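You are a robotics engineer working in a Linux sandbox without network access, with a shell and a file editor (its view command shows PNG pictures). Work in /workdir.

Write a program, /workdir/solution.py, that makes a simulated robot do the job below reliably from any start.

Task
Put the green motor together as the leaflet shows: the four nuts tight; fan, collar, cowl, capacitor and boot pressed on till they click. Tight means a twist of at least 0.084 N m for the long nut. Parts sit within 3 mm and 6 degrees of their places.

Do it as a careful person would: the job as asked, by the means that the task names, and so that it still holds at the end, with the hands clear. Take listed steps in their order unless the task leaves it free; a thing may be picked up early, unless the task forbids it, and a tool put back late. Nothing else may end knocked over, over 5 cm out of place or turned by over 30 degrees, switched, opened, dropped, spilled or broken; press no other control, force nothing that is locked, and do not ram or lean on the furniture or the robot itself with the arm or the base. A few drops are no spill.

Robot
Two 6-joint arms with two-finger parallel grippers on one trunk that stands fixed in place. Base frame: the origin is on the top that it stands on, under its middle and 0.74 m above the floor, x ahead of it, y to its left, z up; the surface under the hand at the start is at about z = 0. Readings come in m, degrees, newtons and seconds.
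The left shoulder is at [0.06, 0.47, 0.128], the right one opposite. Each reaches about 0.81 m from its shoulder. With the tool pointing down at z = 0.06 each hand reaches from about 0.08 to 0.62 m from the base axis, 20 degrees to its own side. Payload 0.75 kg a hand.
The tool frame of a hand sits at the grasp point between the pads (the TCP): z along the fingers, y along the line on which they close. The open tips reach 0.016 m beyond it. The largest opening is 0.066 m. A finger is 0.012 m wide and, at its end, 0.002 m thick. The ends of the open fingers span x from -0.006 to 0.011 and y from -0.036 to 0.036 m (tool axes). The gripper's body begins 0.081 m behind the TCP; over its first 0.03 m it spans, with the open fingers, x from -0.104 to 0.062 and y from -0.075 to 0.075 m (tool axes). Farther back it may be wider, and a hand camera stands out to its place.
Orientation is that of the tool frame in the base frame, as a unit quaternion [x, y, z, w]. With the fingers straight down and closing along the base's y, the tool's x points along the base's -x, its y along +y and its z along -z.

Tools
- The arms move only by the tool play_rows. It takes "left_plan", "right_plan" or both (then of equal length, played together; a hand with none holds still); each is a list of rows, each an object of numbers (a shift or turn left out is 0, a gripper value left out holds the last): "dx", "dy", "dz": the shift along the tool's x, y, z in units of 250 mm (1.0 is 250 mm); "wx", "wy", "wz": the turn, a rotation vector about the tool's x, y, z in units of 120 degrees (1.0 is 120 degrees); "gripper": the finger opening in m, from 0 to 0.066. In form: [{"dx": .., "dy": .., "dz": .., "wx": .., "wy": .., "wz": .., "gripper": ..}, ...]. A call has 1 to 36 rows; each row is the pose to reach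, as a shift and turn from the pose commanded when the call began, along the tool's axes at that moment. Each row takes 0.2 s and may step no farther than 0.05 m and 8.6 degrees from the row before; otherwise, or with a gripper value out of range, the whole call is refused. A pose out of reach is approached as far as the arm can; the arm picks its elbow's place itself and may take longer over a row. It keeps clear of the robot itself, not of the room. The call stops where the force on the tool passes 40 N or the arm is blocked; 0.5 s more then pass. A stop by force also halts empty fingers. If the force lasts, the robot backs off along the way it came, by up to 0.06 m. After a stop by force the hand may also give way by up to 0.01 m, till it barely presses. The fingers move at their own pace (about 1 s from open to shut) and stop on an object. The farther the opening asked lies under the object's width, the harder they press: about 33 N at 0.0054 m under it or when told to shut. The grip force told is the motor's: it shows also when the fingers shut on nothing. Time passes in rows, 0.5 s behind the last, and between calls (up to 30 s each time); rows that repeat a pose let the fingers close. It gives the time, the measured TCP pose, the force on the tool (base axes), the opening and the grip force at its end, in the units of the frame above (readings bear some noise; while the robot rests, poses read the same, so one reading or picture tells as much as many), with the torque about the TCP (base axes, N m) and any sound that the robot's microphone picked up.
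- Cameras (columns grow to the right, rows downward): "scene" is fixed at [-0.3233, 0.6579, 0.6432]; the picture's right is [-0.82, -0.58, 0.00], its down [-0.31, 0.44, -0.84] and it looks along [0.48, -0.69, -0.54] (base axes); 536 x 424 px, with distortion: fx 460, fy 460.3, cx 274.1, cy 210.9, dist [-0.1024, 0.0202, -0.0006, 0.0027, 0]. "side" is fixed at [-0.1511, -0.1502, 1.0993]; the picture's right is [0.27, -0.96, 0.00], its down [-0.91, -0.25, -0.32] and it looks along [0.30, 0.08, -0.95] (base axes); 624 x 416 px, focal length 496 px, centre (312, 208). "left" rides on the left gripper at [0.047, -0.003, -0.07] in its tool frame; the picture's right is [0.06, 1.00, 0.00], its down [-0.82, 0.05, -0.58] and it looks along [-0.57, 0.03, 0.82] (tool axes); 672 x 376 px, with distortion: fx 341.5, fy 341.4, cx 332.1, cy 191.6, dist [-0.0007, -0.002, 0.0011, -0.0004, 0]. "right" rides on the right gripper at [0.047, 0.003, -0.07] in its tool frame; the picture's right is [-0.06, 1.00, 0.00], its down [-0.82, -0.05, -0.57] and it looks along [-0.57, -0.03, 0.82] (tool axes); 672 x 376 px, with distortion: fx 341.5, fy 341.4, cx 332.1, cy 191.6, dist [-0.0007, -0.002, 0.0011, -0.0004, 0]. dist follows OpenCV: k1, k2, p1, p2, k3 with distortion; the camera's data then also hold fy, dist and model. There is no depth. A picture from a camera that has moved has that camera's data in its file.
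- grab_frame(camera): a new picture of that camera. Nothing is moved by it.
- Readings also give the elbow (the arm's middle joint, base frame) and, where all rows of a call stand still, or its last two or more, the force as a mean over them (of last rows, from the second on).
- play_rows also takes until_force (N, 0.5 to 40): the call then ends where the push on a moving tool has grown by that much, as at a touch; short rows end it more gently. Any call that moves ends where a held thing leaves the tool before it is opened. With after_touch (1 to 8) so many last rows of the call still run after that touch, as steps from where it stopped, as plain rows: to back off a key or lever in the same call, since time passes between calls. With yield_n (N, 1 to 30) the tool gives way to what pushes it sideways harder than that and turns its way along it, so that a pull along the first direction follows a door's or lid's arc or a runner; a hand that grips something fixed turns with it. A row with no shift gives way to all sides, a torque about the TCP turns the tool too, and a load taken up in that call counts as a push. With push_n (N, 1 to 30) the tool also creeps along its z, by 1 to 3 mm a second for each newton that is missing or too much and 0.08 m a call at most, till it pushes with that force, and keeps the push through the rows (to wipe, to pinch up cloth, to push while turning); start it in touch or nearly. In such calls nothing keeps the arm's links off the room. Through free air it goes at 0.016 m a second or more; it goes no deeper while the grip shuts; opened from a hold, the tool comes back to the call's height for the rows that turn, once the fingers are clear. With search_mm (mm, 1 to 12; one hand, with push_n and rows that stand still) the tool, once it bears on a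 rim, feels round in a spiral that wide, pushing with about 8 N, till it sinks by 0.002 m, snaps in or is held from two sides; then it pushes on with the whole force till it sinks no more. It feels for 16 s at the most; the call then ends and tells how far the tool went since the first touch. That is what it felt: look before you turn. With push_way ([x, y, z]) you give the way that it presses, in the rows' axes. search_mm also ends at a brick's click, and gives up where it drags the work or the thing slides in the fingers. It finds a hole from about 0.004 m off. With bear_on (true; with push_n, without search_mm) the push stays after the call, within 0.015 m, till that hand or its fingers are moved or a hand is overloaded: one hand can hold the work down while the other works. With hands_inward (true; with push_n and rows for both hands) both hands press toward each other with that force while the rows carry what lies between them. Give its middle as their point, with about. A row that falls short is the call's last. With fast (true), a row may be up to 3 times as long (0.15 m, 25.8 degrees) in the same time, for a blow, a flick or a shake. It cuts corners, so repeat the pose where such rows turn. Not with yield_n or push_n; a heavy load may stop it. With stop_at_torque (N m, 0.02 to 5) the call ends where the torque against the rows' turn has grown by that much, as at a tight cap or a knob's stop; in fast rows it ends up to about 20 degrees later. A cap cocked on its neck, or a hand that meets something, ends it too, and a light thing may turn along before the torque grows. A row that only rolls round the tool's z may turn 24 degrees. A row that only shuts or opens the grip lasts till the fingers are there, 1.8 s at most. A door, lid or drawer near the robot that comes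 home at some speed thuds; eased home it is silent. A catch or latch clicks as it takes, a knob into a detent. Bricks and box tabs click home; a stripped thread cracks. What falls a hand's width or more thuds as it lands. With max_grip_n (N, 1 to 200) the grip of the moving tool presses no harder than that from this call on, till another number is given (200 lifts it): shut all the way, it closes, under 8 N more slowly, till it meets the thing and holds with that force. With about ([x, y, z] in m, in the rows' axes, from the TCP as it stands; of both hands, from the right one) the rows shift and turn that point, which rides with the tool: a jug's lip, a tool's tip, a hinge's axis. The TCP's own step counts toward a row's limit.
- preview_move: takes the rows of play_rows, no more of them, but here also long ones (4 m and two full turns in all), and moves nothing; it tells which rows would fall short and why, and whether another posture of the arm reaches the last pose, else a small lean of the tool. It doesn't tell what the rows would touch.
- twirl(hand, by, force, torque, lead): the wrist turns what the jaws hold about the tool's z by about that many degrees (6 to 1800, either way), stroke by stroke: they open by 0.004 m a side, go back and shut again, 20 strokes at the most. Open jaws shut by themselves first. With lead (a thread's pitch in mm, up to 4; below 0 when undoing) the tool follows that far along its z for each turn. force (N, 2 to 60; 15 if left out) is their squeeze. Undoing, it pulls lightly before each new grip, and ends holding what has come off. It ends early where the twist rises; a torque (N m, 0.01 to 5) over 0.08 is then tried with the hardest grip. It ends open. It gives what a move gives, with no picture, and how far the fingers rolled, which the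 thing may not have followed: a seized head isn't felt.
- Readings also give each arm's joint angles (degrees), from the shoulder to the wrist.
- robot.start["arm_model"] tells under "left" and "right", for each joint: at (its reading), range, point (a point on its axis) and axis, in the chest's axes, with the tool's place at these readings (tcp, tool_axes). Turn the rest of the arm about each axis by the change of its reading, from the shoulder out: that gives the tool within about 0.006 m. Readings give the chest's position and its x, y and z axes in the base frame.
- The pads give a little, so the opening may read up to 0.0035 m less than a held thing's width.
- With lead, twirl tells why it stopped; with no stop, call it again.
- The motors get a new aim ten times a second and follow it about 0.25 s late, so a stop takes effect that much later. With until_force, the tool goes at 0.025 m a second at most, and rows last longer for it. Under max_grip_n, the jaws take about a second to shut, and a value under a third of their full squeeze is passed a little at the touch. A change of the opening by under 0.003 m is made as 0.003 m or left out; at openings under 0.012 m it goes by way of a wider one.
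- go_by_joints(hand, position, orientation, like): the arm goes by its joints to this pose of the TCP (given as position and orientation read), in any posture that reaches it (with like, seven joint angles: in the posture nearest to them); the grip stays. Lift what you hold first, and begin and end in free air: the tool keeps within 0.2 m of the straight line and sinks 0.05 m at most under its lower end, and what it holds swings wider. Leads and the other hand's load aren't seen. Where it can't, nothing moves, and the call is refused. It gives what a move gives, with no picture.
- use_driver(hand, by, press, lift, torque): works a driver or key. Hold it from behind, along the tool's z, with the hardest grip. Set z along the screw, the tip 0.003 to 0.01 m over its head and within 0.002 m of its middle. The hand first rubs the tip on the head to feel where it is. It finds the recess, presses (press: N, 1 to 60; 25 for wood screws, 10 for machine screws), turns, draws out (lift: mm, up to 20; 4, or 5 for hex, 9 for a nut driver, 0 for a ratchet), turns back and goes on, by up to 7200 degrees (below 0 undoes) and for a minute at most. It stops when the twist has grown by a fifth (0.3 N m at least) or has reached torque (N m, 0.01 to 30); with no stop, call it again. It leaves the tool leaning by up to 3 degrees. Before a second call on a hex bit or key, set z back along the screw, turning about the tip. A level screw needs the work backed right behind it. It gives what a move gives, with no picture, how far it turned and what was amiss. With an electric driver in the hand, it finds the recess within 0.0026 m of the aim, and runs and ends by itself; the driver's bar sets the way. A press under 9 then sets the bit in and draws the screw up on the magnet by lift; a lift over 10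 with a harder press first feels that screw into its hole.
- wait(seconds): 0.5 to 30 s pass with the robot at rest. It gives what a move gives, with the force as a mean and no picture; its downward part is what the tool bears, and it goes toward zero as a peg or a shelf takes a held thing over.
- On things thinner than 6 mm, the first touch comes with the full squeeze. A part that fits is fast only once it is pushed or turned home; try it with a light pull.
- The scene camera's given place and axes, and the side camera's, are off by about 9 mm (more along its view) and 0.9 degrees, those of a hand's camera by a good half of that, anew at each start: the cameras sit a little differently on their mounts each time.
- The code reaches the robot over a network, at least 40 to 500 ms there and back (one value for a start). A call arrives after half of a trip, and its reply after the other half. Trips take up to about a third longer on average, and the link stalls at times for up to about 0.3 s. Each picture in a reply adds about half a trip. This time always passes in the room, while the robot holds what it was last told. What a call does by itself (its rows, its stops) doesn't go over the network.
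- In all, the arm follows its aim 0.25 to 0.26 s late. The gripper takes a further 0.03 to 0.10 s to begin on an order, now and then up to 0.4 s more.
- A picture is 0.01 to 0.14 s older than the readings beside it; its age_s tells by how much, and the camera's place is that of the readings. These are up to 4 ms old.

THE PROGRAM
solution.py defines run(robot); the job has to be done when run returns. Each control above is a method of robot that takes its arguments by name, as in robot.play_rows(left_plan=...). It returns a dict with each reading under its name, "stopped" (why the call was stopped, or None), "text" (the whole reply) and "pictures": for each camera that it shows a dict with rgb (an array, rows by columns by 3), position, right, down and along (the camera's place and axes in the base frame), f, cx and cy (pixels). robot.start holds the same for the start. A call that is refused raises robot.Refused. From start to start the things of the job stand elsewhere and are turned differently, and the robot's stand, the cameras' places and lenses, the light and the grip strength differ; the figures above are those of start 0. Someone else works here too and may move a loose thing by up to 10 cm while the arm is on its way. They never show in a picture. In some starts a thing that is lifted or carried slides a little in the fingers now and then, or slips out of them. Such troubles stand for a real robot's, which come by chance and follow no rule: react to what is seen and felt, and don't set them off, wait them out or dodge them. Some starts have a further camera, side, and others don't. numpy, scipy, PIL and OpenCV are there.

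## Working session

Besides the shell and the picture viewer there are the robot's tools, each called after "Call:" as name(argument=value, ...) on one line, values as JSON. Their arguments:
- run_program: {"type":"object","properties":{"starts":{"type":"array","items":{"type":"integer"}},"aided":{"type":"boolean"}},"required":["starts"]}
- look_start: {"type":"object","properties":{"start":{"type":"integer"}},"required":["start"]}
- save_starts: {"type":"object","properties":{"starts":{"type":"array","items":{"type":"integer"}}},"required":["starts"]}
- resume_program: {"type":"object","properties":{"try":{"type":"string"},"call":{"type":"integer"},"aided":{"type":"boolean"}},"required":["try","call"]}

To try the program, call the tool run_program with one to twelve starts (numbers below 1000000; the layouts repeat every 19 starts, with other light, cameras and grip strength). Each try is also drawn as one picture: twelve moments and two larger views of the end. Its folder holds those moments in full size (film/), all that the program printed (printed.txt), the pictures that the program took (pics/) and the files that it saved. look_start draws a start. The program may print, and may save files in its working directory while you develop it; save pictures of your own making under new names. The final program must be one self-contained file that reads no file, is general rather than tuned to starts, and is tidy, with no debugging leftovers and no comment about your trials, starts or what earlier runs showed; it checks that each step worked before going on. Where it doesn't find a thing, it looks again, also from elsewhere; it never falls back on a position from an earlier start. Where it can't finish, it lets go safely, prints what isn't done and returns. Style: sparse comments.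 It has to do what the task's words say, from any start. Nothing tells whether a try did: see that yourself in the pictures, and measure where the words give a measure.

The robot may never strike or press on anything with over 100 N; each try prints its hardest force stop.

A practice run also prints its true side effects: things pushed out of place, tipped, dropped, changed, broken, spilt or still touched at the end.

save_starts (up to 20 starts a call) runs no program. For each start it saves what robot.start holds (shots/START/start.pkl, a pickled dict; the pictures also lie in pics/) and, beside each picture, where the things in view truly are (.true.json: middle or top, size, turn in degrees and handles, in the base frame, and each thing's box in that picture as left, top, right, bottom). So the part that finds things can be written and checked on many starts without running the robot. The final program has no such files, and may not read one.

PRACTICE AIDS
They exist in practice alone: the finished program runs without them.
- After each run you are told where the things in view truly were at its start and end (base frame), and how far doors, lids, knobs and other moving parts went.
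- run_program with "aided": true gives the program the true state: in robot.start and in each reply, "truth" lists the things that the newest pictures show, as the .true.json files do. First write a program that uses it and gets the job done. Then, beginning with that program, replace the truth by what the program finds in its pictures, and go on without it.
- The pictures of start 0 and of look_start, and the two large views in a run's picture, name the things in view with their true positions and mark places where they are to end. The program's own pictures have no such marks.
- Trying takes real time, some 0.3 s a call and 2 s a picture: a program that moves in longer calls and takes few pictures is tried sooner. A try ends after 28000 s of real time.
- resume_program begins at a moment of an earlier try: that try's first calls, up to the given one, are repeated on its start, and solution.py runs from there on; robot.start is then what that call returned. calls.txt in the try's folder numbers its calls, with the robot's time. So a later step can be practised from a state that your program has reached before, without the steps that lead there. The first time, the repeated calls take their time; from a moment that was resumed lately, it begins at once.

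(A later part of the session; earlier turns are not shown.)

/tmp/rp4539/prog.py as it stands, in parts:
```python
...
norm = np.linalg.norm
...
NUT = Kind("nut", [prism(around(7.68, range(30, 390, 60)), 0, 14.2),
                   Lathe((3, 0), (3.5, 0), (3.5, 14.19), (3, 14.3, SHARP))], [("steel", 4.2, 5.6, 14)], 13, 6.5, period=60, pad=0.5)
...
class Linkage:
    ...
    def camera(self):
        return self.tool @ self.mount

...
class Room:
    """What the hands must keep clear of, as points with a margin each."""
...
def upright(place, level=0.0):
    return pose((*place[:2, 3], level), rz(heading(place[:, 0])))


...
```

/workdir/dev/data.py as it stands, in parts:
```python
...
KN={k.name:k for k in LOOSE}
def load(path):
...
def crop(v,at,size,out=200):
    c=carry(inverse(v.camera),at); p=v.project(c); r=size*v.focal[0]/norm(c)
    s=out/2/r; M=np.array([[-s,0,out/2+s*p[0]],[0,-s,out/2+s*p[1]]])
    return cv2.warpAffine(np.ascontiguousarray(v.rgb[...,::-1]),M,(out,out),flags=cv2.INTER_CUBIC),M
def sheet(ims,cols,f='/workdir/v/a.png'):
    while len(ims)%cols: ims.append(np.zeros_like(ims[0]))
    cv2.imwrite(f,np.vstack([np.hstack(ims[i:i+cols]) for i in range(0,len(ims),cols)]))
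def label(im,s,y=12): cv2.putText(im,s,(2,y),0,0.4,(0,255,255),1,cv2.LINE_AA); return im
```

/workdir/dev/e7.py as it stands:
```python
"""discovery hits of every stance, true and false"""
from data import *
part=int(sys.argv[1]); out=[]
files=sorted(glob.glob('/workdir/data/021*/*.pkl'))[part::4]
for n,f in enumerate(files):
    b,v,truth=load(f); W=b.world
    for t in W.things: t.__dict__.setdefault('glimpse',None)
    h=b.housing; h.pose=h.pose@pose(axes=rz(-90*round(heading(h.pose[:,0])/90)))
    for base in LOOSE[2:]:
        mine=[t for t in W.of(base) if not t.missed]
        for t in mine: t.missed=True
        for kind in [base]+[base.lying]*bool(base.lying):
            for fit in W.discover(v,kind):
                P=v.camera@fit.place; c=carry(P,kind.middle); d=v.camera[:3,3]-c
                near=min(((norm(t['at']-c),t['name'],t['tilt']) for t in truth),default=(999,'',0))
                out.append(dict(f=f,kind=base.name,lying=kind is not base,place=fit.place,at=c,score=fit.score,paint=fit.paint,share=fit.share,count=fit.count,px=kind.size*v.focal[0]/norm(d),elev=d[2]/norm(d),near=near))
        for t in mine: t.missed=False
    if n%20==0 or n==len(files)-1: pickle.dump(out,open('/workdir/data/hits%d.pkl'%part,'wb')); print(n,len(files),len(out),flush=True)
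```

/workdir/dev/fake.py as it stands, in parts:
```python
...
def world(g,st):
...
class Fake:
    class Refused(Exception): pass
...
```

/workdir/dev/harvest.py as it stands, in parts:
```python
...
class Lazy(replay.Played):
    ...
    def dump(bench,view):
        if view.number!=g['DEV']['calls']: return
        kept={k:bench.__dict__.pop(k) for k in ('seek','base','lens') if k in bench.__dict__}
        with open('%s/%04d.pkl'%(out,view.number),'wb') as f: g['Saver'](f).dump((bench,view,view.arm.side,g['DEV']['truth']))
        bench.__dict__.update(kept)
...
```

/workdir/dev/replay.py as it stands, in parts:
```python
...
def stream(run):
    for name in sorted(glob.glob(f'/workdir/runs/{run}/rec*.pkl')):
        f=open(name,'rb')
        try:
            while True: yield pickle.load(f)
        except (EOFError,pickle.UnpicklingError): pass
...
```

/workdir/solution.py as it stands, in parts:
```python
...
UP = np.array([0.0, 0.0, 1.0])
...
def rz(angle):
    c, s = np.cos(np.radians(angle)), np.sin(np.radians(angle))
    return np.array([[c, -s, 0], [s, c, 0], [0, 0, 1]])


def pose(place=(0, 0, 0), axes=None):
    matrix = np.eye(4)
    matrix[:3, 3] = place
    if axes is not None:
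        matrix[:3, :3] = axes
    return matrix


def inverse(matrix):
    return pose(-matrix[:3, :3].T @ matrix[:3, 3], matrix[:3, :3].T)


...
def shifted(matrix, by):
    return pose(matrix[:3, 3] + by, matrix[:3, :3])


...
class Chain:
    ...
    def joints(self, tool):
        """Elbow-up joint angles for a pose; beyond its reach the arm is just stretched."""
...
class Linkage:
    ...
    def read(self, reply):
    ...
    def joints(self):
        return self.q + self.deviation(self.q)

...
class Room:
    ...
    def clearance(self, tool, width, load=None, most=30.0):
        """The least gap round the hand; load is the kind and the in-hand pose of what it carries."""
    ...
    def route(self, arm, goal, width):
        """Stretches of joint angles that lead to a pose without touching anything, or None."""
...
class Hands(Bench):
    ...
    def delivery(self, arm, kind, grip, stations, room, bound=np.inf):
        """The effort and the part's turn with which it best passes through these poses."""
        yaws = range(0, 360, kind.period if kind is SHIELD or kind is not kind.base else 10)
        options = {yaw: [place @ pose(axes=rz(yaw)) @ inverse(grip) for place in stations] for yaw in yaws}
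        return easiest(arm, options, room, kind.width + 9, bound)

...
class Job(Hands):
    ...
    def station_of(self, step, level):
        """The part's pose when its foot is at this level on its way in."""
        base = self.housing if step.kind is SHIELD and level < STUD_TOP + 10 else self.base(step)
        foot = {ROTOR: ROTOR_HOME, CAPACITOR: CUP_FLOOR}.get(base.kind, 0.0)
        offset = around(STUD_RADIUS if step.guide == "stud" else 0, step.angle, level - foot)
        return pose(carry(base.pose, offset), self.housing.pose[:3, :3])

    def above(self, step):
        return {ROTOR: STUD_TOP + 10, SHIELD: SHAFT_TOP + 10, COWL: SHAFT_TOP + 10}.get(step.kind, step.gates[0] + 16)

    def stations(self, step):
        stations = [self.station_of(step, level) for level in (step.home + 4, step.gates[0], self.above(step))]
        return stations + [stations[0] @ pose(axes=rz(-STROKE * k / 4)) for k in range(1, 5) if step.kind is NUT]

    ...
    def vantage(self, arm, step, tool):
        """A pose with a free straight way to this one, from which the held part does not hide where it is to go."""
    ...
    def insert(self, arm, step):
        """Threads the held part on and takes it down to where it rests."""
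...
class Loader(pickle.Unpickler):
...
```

View /workdir/v/a.png

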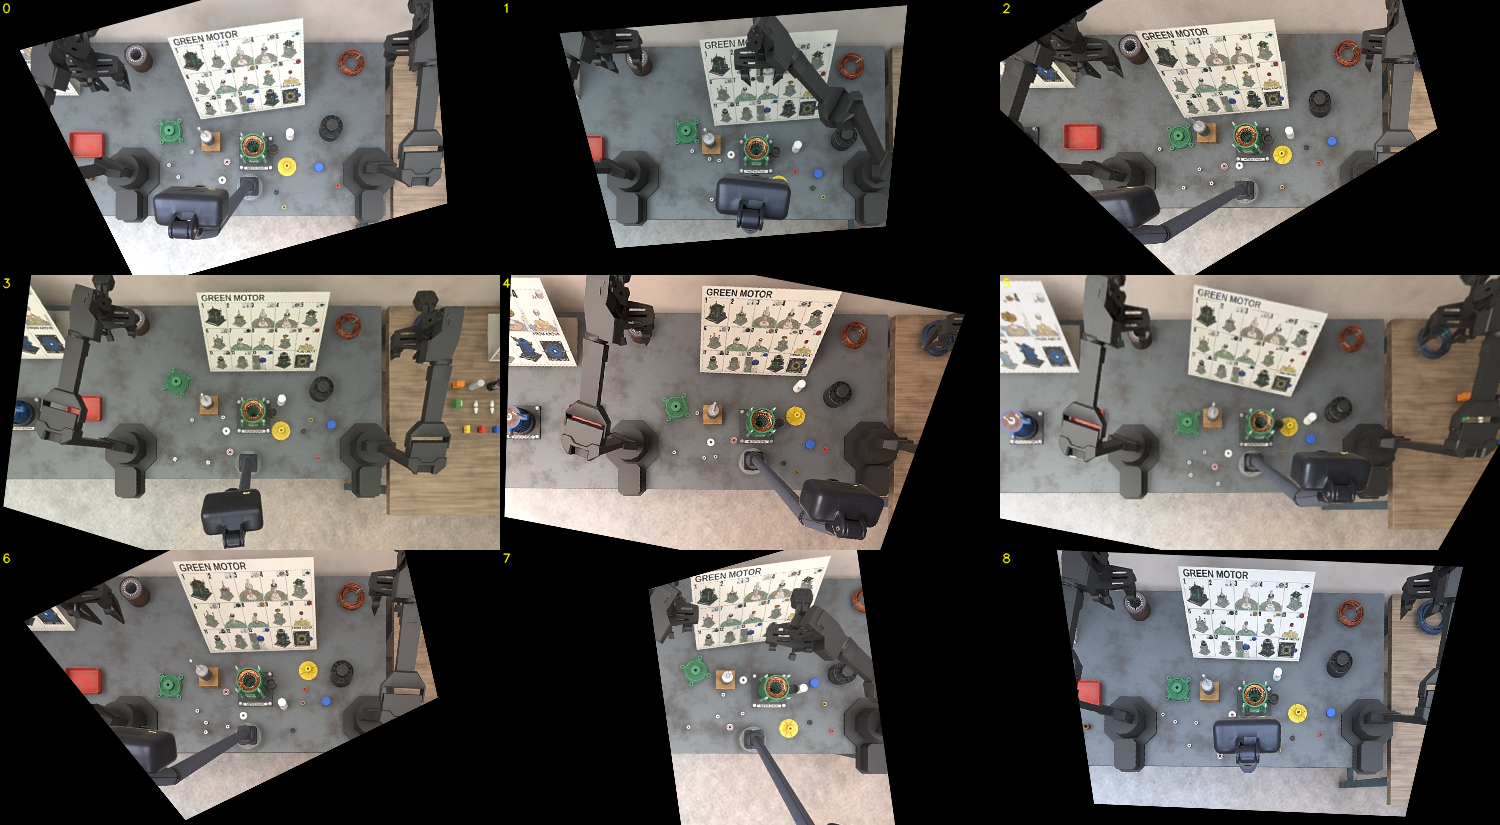

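View /workdir/runs/022_start34/film/11_1889s.png

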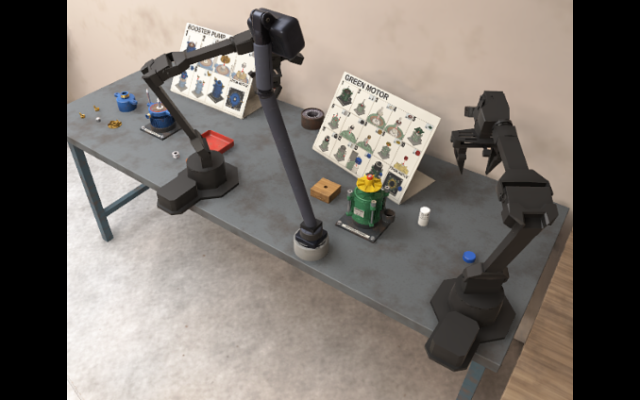

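```bash
cd /workdir; cat dev/drops.py | head -30; python dev/drops.py 021 | cut -c1-150 | sort -k2,2 -s | head -140
```

```text
import sys,re,glob
for run in sorted(glob.glob('/workdir/runs/%s_start*'%sys.argv[1]),key=lambda r:int(r.split('start')[1])):
    print('==',run.split('/')[-1]); cur=None
    for l in open(run+'/log.txt'):
        m=re.match(r'\[(\d+) (\d+)s\] (.*)',l)
        if not m: continue
        c,t,x=m.groups()
        if x.startswith('DROP'):
            at=re.search(r'at \[(.*)\]',x).group(1).split(); cur=dict(c=c,name=x[5:x.index(' row')],at=[round(float(a)) for a in at],ev=[],fell='')
        elif cur and x.startswith('FELL'):
            fl=eval(x[x.index('['):]); fl.sort(key=lambda f:(f[2]<5,(f[0][0]-cur['at'][0])**2+(f[0][1]-cur['at'][1])**2)); cur['fell']=fl[:1]
        elif cur and x.startswith(('seek','stand up','relay','drag','TROUBLE')):
            cur['ev'].append('s' if x.startswith('seek') else 'T:'+x[8:].strip()[-22:] if x.startswith('TROUBLE') else x[:5])
        elif x.startswith('RESULT'):
            if cur: print(cur['c'],cur['name'],cur['at'],cur['fell'],'OK' if 'True' in x else 'FAIL',' '.join(cur['ev']).replace('s s','ss').replace('s s','ss'))
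            else: print(c,x)
            cur=None
        elif x.startswith(('TROUBLE','Traceback','END')): print('   ',c,x[:90])
== 021_start13
== 021_start15
== 021_start16
== 021_start17
== 021_start18
== 021_start19
== 021_start20
== 021_start21
== 021_start22
== 021_start23
    515 END cpu 207 real 2058
    934 END cpu 238 real 2486
    613 END cpu 251 real 2222
    581 END cpu 271 real 2363
    688 END cpu 617 real 3746
    1225 END cpu 464 real 4465
    588 END cpu 263 real 2251
    556 END cpu 238 real 2209
    531 END cpu 222 real 2018
    609 END cpu 297 real 2404
479 RESULT collar not even taken
85 RESULT slinger not even taken
554 RESULT cowl not even taken
139 RESULT nut not even taken
    216 TROUBLE the dust seal has slipped out of the fingers 
    473 TROUBLE the right hand was stopped on its way 
    475 TROUBLE the right hand was stopped on its way 
    477 TROUBLE the right hand was stopped on its way 
    479 TROUBLE the right hand was stopped on its way 
    255 TROUBLE the dust seal has slipped out of the fingers 
    85 TROUBLE the slinger is out of reach 
    209 TROUBLE the nut was not where it had been 
    1080 TROUBLE the right hand was stopped on its way 
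    1099 TROUBLE the right hand was stopped on its way 
    1112 TROUBLE the right hand was stopped on its way 
    135 TROUBLE the capacitor was not where it had been 
    139 TROUBLE the capacitor was not where it had been 
    204 TROUBLE the dust seal has slipped out of the fingers 
    231 TROUBLE the fingers missed the dust seal 
    198 TROUBLE the dust seal was not where it had been 
    530 TROUBLE the cowl was not where it had been 
    542 TROUBLE the cowl was not where it had been 
    554 TROUBLE the cowl was not found 
    125 TROUBLE the nut was not where it had been 
    298 TROUBLE outer the boot has slipped out of the fingers 
    489 TROUBLE outer the end shield has slipped out of the fingers 
    139 TROUBLE the nut is out of reach 
276 bearing [97, 42, 222] [([-1182, -984, -727], 71.0, 90)] FAIL s T:earing is out of reach
258 bearing [-2, 157, 216] [([-13, 125, 4], 34.0, 180)] OK s
283 bearing [-11, 145, 263] [([-104, 188, 4], 163.0, 180)] OK 
310 bearing [37, 96, 225] [] OK s
309 bearing [16, 167, 44] [([4, 141, 4], -59.0, 0)] OK s
334 bearing [93, 226, 72] [([96, 179, 4], -99.0, 0)] OK 
299 bearing [43, 152, 224] [([-24, 164, 4], 105.0, 0)] FAIL T:earing is out of reach
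267 bearing [113, 74, 191] [([107, 92, 4], -90.0, 0)] FAIL T:earing is out of reach
222 bearing [47, 77, 214] [([46, 75, 4], -73.0, 0)] OK s
322 bearing [84, 69, 198] [] OK s
294 boot [27, -210, 58] [([8, -238, 8], -100.0, 0)] OK s
297 boot [227, -375, 45] [([225, -394, 8], -93.0, 0)] FAIL s T: not where it had been ssssss T:the boot was not found
316 boot [107, -203, 85] [] OK s
350 boot [102, -160, 89] [] OK s
352 boot [73, -322, 65] [([78, -325, 8], -110.0, 0)] OK 
367 boot [133, -118, 117] [([109, -162, 10], -58.0, 0)] FAIL ssssss T:the boot was not found
321 boot [112, -141, 137] [([58, -343, 8], -59.0, 0)] OK ssssss
289 boot [208, -314, 131] [([183, -325, 8], -95.0, 0)] OK s
269 boot [193, -121, 132] [] OK ss
360 boot [56, -249, 68] [] OK 
116 capacitor [143, -153, 72] [([240, -161, 15], -102.0, 90)] OK relay T: not where it had been stand
131 capacitor [156, -212, 90] [([241, -221, 15], -107.0, 90)] OK stand
160 capacitor [127, -140, 93] [([147, -149, 15], 114.0, 90)] FAIL T:acitor is out of reach
111 capacitor [171, -265, 50] [([122, -230, 15], -125.0, 90)] OK stand
148 capacitor [135, -163, 86] [([218, -138, 15], -75.0, 90)] OK relay stand
95 capacitor [131, -143, 91] [([182, -142, 15], -73.0, 90)] OK relay stand
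150 capacitor [136, -95, 91] [([103, -157, 15], -1.0, 90)] FAIL T:apacitor was not found
163 capacitor [187, -93, 90] [([174, -205, 15], 11.0, 90)] FAIL T:apacitor was not found
115 capacitor [185, -100, 91] [([206, -142, 28], -107.0, 0)] FAIL T:apacitor was not found
96 capacitor [124, -164, 90] [([54, -149, 15], 106.0, 90)] OK stand
387 collar [32, -130, 225] [([12, -160, 5], -128.0, 0)] OK s
770 collar [118, -267, 164] [([66, -295, 9], -57.0, 90)] OK sstand
485 collar [36, -143, 209] [] OK s
576 collar [105, -50, 206] [([-45, -97, 5], -17.0, 180)] OK s
632 collar [13, -350, 170] [([7, -352, 9], -47.0, 90)] FAIL T:collar is out of reach
454 collar [90, -130, 196] [([23, -185, 5], -49.0, 180)] OK s
424 collar [155, -143, 190] [([247, -112, 9], -3.0, 90)] OK stand
383 collar [20, -279, 80] [] OK stand
491 collar [53, -284, 130] [] OK 
495 cowl [239, -146, 207] [([388, -330, 34], -115.0, 180)] FAIL ssssss T:the cowl was not found
914 cowl [332, -332, 216] [] FAIL ssssss T:the cowl was not found
587 cowl [193, -324, 60] [] OK 
555 cowl [197, -82, 200] [] OK s
561 cowl [210, -125, 202] [([200, -203, 34], -42.0, 0)] OK s
502 cowl [230, -248, 178] [] OK s
589 cowl [223, -152, 200] [] FAIL ssssss T:the cowl was not found
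230 dust seal [111, -260, 106] [] OK 
209 dust seal [73, -240, 164] [([71, -274, 4], -80.0, 0)] OK s
239 dust seal [-8, -267, 110] [([-20, -225, 4], -82.0, 0)] OK 
207 dust seal [8, -260, 140] [([32, -185, 10], 24.0, 90)] OK drag  stand T: not where it had been
274 dust seal [36, -161, 199] [([101, -138, 4], -18.0, 0)] OK s
287 dust seal [8, -195, 162] [] OK ss
254 dust seal [33, -281, 64] [([39, -266, 4], 101.0, 0)] OK 
218 dust seal [182, -313, 101] [] OK 
174 dust seal [130, -220, 146] [([133, -221, 4], -91.0, 0)] OK 
154 dust seal [81, -67, 200] [] FAIL ss T:t seal is out of reach
459 end shield [215, 280, 153] [([210, 294, 12], -85.0, 0)] OK s
877 end shield [211, 262, 128] [] OK 
551 end shield [218, 256, 163] [] OK s
519 end shield [147, 289, 128] [] OK 
660 end shield [182, 236, 152] [([165, 274, 12], -57.0, 0)] OK s
531 end shield [214, 172, 188] [([245, 248, 12], 75.0, 180)] FAIL ssssss T:d shield was not found
509 end shield [217, 100, 201] [] FAIL ssssss T:d shield was not found
470 end shield [274, 316, 158] [] OK 
561 end shield [200, 104, 202] [] FAIL ssssss T:d shield was not found
425 fan [85, -199, 64] [([80, -165, 11], -78.0, 0)] OK 
835 fan [159, -334, 130] [] OK 
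522 fan [72, -290, 120] [] FAIL ssssss T:the fan was not found
489 fan [220, -190, 185] [] FAIL ssssss T:the fan was not found
624 fan [79, -208, 159] [([78, -219, 11], -98.0, 0)] OK 
1135 fan [92, -164, 128] [([89, -142, 11], -71.0, 0)] OK s T:wasstopped on its way T:wasstopped on its way
501 fan [58, -76, 225] [([91, -99, 11], -41.0, 180)] FAIL ssssss T:the fan was not found
473 fan [141, -155, 83] [] OK s
443 fan [104, -265, 124] [] FAIL ssssss T:the fan was not found
529 fan [183, -175, 108] [] OK 
63 nut [87, 95, 136] [([73, 69, 7], -18.0, 180)] OK 
173 nut [317, 360, 118] [([321, 341, 7], 1.0, 90)] OK stand
366 nut [195, 10, 244] [([73, 69, 7], -17.0, 180)] FAIL T:he nut is out of reach
64 nut [94, 41, 140] [([84, 79, 7], -43.0, 0)] OK s
189 nut [94, 48, 193] [([103, 45, 7], -133.0, 90)] FAIL s T:he nut is out of reach
716 nut [86, -144, 157] [([103, 45, 7], -133.0, 90)] OK 
77 nut [56, 291, 63] [([49, 309, 7], -121.0, 0)] OK 
198 nut [77, 217, 167] [([81, 240, 7], -60.0, 0)] FAIL T:he nut is out of reach
450 nut [9, 144, 50] [] OK 
61 nut [83, 228, 142] [([-43, 296, 7], 161.0, 90)] FAIL T:he nut is out of reach
167 nut [106, 97, 252] [([-43, 296, 7], 161.0, 90)] OK 
443 nut [78, 111, 156] [] OK 
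66 nut [-14, 241, 137] [([-24, 266, 7], -100.0, 0)] OK 
216 nut [-14, 216, 268] [([-20, 224, 7], -77.0, 0)] OK s
520 nut [-10, 215, 41] [([-39, 230, 7], -109.0, 90)] OK stand
79 nut [134, 158, 83] [([115, 204, 7], 68.0, 0)] FAIL T:he nut is out of reach
230 nut [169, 59, 213] [([161, 99, 7], 76.0, 0)] OK s
533 nut [232, -140, 154] [([238, -147, 7], 44.0, 0)] OK 
```

```bash
cd /workdir/dev; export OMP_NUM_THREADS=1 OPENBLAS_NUM_THREADS=1; tail -n 2 /tmp/e7a.txt /tmp/e7b.txt; ps aux | grep e7 | head -3; cat > e9.py <<'E'
from data import *
import collections
H=[h for f in glob.glob('/workdir/data/hits*.pkl') for h in pickle.load(open(f,'rb'))]
def cls(h):
    d,n,tilt=h['near']
    if d>14: return 'false'
    if n!=h['kind']: return 'other'
    if (40<tilt<140)!=h['lying']: return 'stance'
    return 'true'
for h in H: h['c']=cls(h); h['merit']=h['score']+h['paint']/4
for k in sorted({(h['kind'],h['lying']) for h in H}):
    print(k,' '.join('%s %d (%.2f..%.2f..%.2f)'%(c,len(m),min(m),np.median(m),max(m)) for c in ('true','stance','other','false') for m in [[h['merit'] for h in H if (h['kind'],h['lying'])==k and h['c']==c]] if m))
F=sorted([h for h in H if h['c']=='false' and h['merit']>0.85],key=lambda h:-h['merit']); ims=[]
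print(len(F))
for h in F[:60]:
    b,v,truth=load(h['f']); k=KN[h['kind']]; k=k.lying if h['lying'] else k
    im,M=crop(v,h['at'],k.size*2,150); ims.append(label(label(im,'%s%s %.2f'%(h['kind'][-6:],'~'*h['lying'],h['merit'])),'%d %d px%d e%.1f'%(*h['at'][:2],h['px'],h['elev']),145))
sheet(ims,10)
E
timeout 500 python e9.py
```

```text
==> /tmp/e7a.txt <==
100 403 390
120 403 438

==> /tmp/e7b.txt <==
100 403 319
120 403 387
agent     4582  0.0  0.0   4320  2692 ?        S    06:33   0:00 grep e7
('bearing', False) true 17 (0.98..1.10..1.14) other 1 (0.82..0.82..0.82) false 6 (0.79..1.09..1.15)
('bearing', True) stance 1 (0.78..0.78..0.78) false 19 (0.77..1.00..1.20)
('boot', False) true 29 (1.06..1.17..1.22) false 19 (0.89..1.16..1.21)
('boot', True) false 22 (0.85..0.89..1.14)
('capacitor', False) true 24 (1.09..1.16..1.21) false 4 (1.20..1.20..1.21)
('capacitor', True) true 4 (1.15..1.20..1.22) false 39 (0.84..1.01..1.18)
('collar', False) true 27 (0.91..1.09..1.17) false 16 (0.91..1.03..1.14)
('collar', True) true 2 (1.09..1.10..1.12) stance 4 (0.86..0.90..0.93) false 6 (0.81..0.89..0.93)
('cowl', False) true 8 (0.84..1.02..1.11) false 5 (0.97..1.04..1.07)
('dust seal', False) true 41 (0.87..1.06..1.17) false 10 (0.84..1.07..1.14)
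('dust seal', True) stance 9 (0.76..0.88..0.92) other 2 (0.86..0.87..0.88) false 36 (0.79..0.90..1.21)
('end shield', False) true 25 (0.76..1.09..1.15) false 10 (1.05..1.09..1.12)
('fan', False) true 35 (0.85..1.07..1.18) false 16 (0.94..1.04..1.18)
('nut', False) true 79 (0.84..1.08..1.19) false 26 (0.93..1.08..1.23)
('nut', True) true 7 (0.87..1.01..1.08) stance 6 (0.77..0.84..0.97) other 2 (0.83..0.84..0.85) false 53 (0.78..0.92..1.11)
('slinger', False) true 40 (0.90..1.18..1.22) false 19 (0.82..0.99..1.12)
('slinger', True) stance 2 (0.87..0.93..0.99) false 28 (0.85..0.93..1.16)
('spacer', False) true 22 (0.85..1.08..1.15) false 16 (0.76..1.08..1.17)
('spacer', True) true 10 (0.99..1.03..1.05) stance 4 (0.78..0.91..0.98) other 2 (0.94..0.94..0.95) false 72 (0.77..0.95..1.12)
394
```

View /workdir/v/a.png

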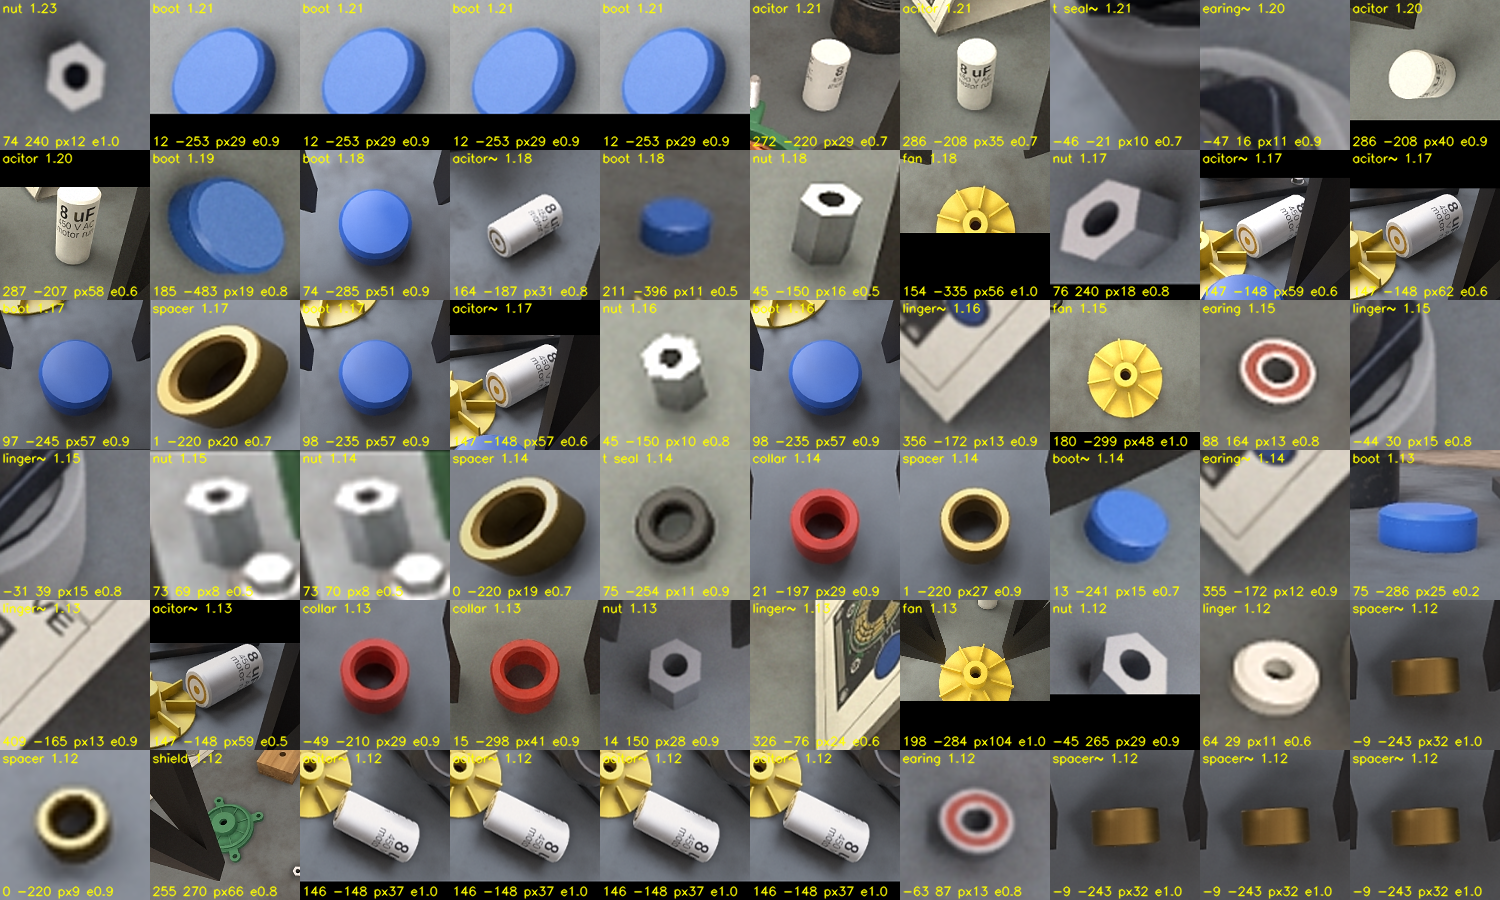

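```bash
cd /workdir/dev; pkill -f e7.py; export OMP_NUM_THREADS=1 OPENBLAS_NUM_THREADS=1; cat > e9.py <<'E'
from data import *
import collections
H=[h for f in glob.glob('/workdir/data/hits*.pkl') for h in pickle.load(open(f,'rb'))]
F=[]
for h in H:
    h['merit']=h['score']+h['paint']/4
    if h['near'][0]<14 or h['merit']<0.8: continue
    b,v,truth=load(h['f'])
    if any(norm(t.middle-h['at'])<14 and t.kind.name==h['kind'] and not t.missed and t.kind.name not in ('nut','slinger') or norm(t.middle-h['at'])<5 and t.kind is NUT and h['kind']=='nut' for t in b.world.things): continue
    k=KN[h['kind']]; k=k.lying if h['lying'] else k; place=upright(v.camera@h['place'])
    taken=Room(b.world,[t for t in b.world.things if t.missed or t.kind.base is k.base]).points-place[:3,3]
    if norm(taken[np.abs(taken[:,2]-10)<8,:2],axis=1).min()<0.3*k.width+2: continue
    im,M=crop(v,h['at'],k.size*2,150); F.append((h['merit'],label(label(im,'%s%s %.2f'%(h['kind'][-6:],'~'*h['lying'],h['merit'])),'%d %d px%d e%.1f'%(*h['at'][:2],h['px'],h['elev']),145)))
F.sort(key=lambda f:-f[0]); print(len(F)); sheet([f[1] for f in F[:140:2]],10)
E
timeout 500 python e9.py
```

```text
217
```

View /workdir/v/a.png

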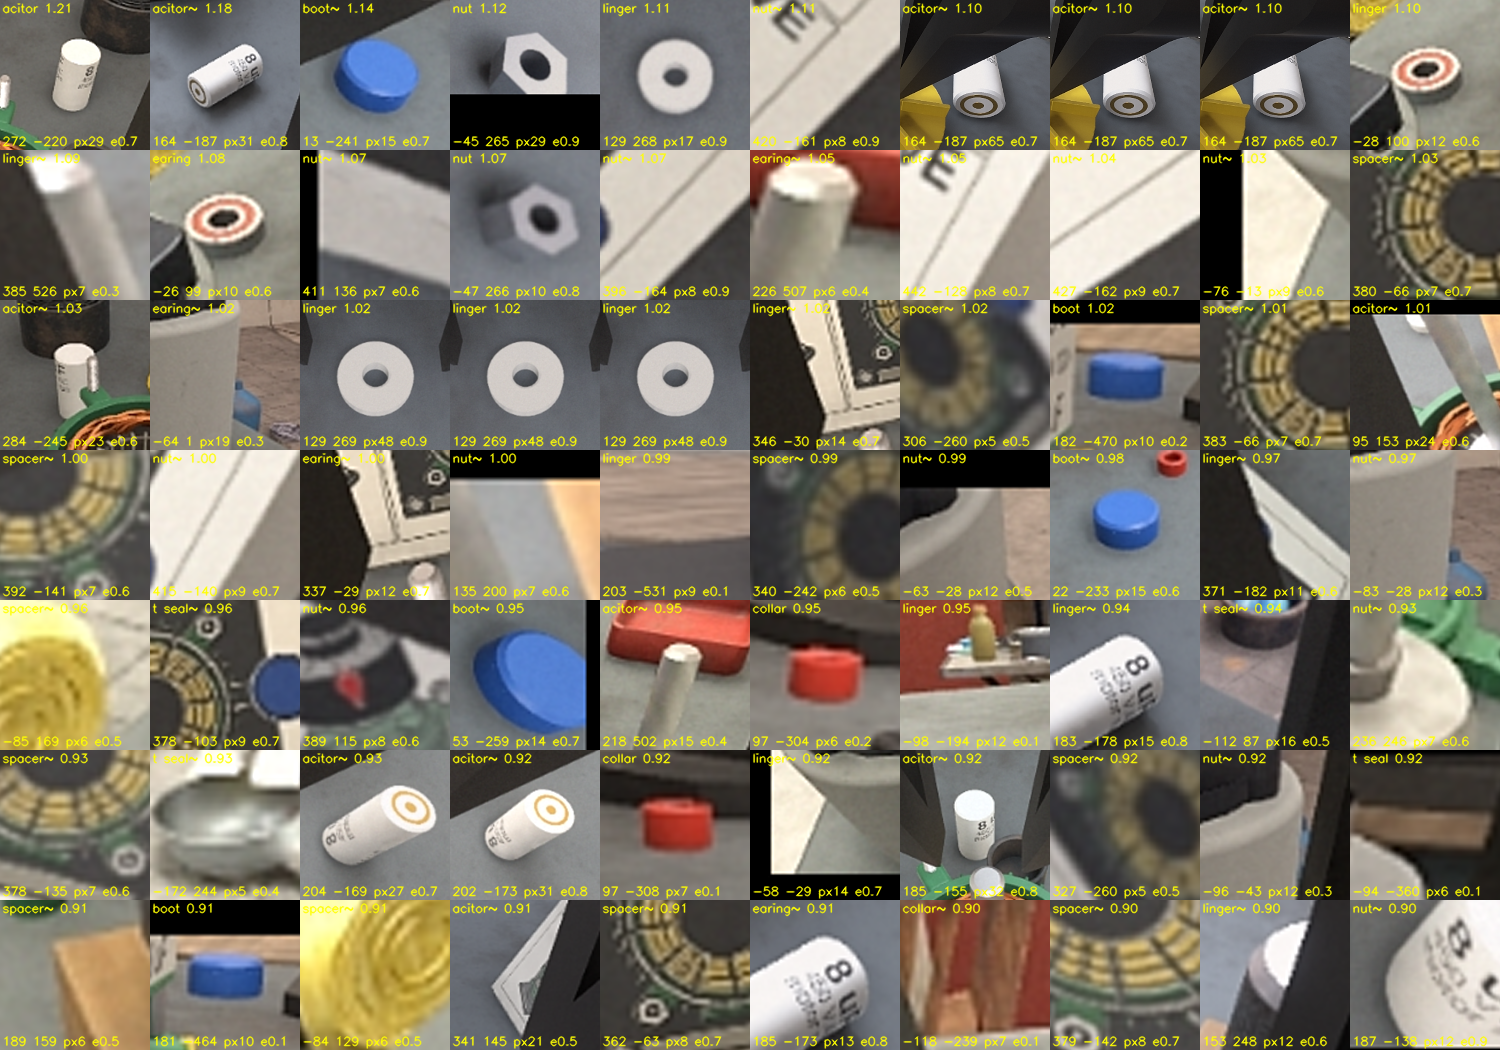

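```bash
cd /workdir/dev; export OMP_NUM_THREADS=1 OPENBLAS_NUM_THREADS=1; cat > at.py <<'E'
"""at.py RUN CALL: replays a run with its own program till that call has returned and it asks for the next; saves /tmp/at_RUN_CALL.pkl"""
import sys,os,pickle
sys.path.insert(0,'/workdir/dev'); import replay
run,stop=sys.argv[1],int(sys.argv[2])
g={'__name__':'solution'}; exec(compile(open(f'/workdir/runs/{run}/solution.py').read(),'prog','exec'),g)
out='/tmp/at_%s'%run; os.makedirs(out,exist_ok=True); g['DEV'].update(dir=out,draw=False); B=[]
g['checkpoint']=lambda b,n: B.append(b)
class Lazy(replay.Played):
    def __init__(s): s.it=replay.stream(run); s.start=next(s.it); s.n=0
    def __getattr__(s,name):
        def call(**kw):
            if s.n==stop:
                with open('/tmp/at_%s_%d.pkl'%(run,stop),'wb') as f: g['Saver'](f).dump(B[-1])
                raise KeyboardInterrupt
            n,k,d=next(s.it); s.n+=1; assert n==name,(n,name,s.n)
            if isinstance(d,tuple): raise s.Refused(*d)
            return d
        return call
g['run'](Lazy())
E
(timeout 500 python at.py 022_start30 229 &  timeout 500 python at.py 022_start34 329; wait); cat > e10.py <<'E'
from data import *
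for f in ('/tmp/at_022_start30_229.pkl','/tmp/at_022_start34_329.pkl'):
    b=Loader(open(f,'rb')).load(); arm=b.right; step=next(s for s in b.steps if not s.done); arm.clears_body=lambda t:True
    room=Room(b.world); cost,yaw=b.delivery(arm,NUT,arm.grip,b.stations(step),room)
    tool=b.station_of(step,b.above(step))@pose(axes=rz(yaw))@inverse(arm.grip); v=b.vantage(arm,step,tool)
    print(step.angle,arm.tool[:3,3],arm.joints,tool[:3,3],v[:3,3],arm.chain.joints(v),[room.clearance(t,arm.width,arm.burden) for t in (arm.tool,tool,v)],bool(room.route(arm,tool,arm.width)),bool(room.route(arm,v,arm.width)))
    for h in range(0,250,20):
        t=shifted(arm.tool,h*UP); u=shifted(v,h*UP); print(h,'%.1f'%room.clearance(t,arm.width,arm.burden),arm.chain.joints(t)[[2,4]],'%.1f'%room.clearance(u,arm.width,arm.burden),arm.chain.joints(u)[[2,4]])
E
python e10.py
```

```text
225 [176.57  97.06  55.24] [ 78.56  54.91  34.47  -0.5   90.84 -20.12] [ 92.12 -61.02 164.2 ] [ 88.57 -54.98 164.2 ] [ 86.38  12.22  86.35  -0.66  82.11 -34.  ] [np.float64(0.6814117431640625), np.float64(16.600002088414726), np.float64(16.613099244700614)] False False
0 0.7 [34.47 90.84] 16.6 [86.35 82.11]
20 8.7 [29.66 95.14] 22.9 [83.15 85.77]
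40 28.0 [ 21.84 100.93] 28.4 [79.62 89.51]
60 30.0 [ 11.23 108.09] 30.0 [75.72 93.35]
80 30.0 [ 11.23 109.87] 30.0 [71.41 97.32]
100 30.0 [ 11.23 111.6 ] 30.0 [ 66.6  101.46]
120 30.0 [ 11.23 113.29] 30.0 [ 61.16 105.84]
140 30.0 [ 11.23 114.94] 30.0 [ 54.89 110.56]
160 30.0 [ 11.23 116.55] 30.0 [ 47.37 115.84]
180 30.0 [ 11.23 118.12] 30.0 [ 37.59 122.2 ]
200 30.0 [ 11.23 119.64] 30.0 [ 19.79 132.53]
220 30.0 [ 11.23 121.12] 30.0 [ 11.23 138.13]
240 30.0 [ 11.23 122.55] 30.0 [ 11.23 139.35]
225 [ 23.5  111.7   61.83] [ 93.54  54.68  33.67   0.14  90.63 -32.9 ] [ 142.62 -108.95  163.6 ] [ 139.27 -102.81  163.6 ] [ 77.97   4.49  96.87  -0.31  79.07 -40.6 ] [np.float64(4.165336608886719), np.float64(16.599999515273133), np.float64(16.600803319209064)] False False
0 4.2 [33.67 90.63] 16.6 [96.87 79.07]
20 6.0 [28.38 95.17] 30.0 [93.79 82.78]
40 6.3 [ 18.84 101.81] 30.0 [90.44 86.52]
60 7.7 [ 11.23 107.45] 30.0 [86.79 90.3 ]
80 10.9 [ 11.23 109.21] 30.0 [82.81 94.16]
100 13.4 [ 11.23 110.94] 30.0 [78.47 98.1 ]
120 17.8 [ 11.23 112.62] 30.0 [ 73.7  102.17]
140 21.4 [ 11.23 114.26] 30.0 [ 68.43 106.41]
160 26.6 [ 11.23 115.85] 30.0 [ 62.49 110.9 ]
180 30.0 [ 11.23 117.41] 30.0 [ 55.66 115.76]
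200 30.0 [ 11.23 118.91] 30.0 [ 47.45 121.25]
220 30.0 [ 11.23 120.38] 30.0 [ 36.56 128.02]
240 30.0 [ 11.23 121.8 ] 30.0 [ 11.23 142.02]
```

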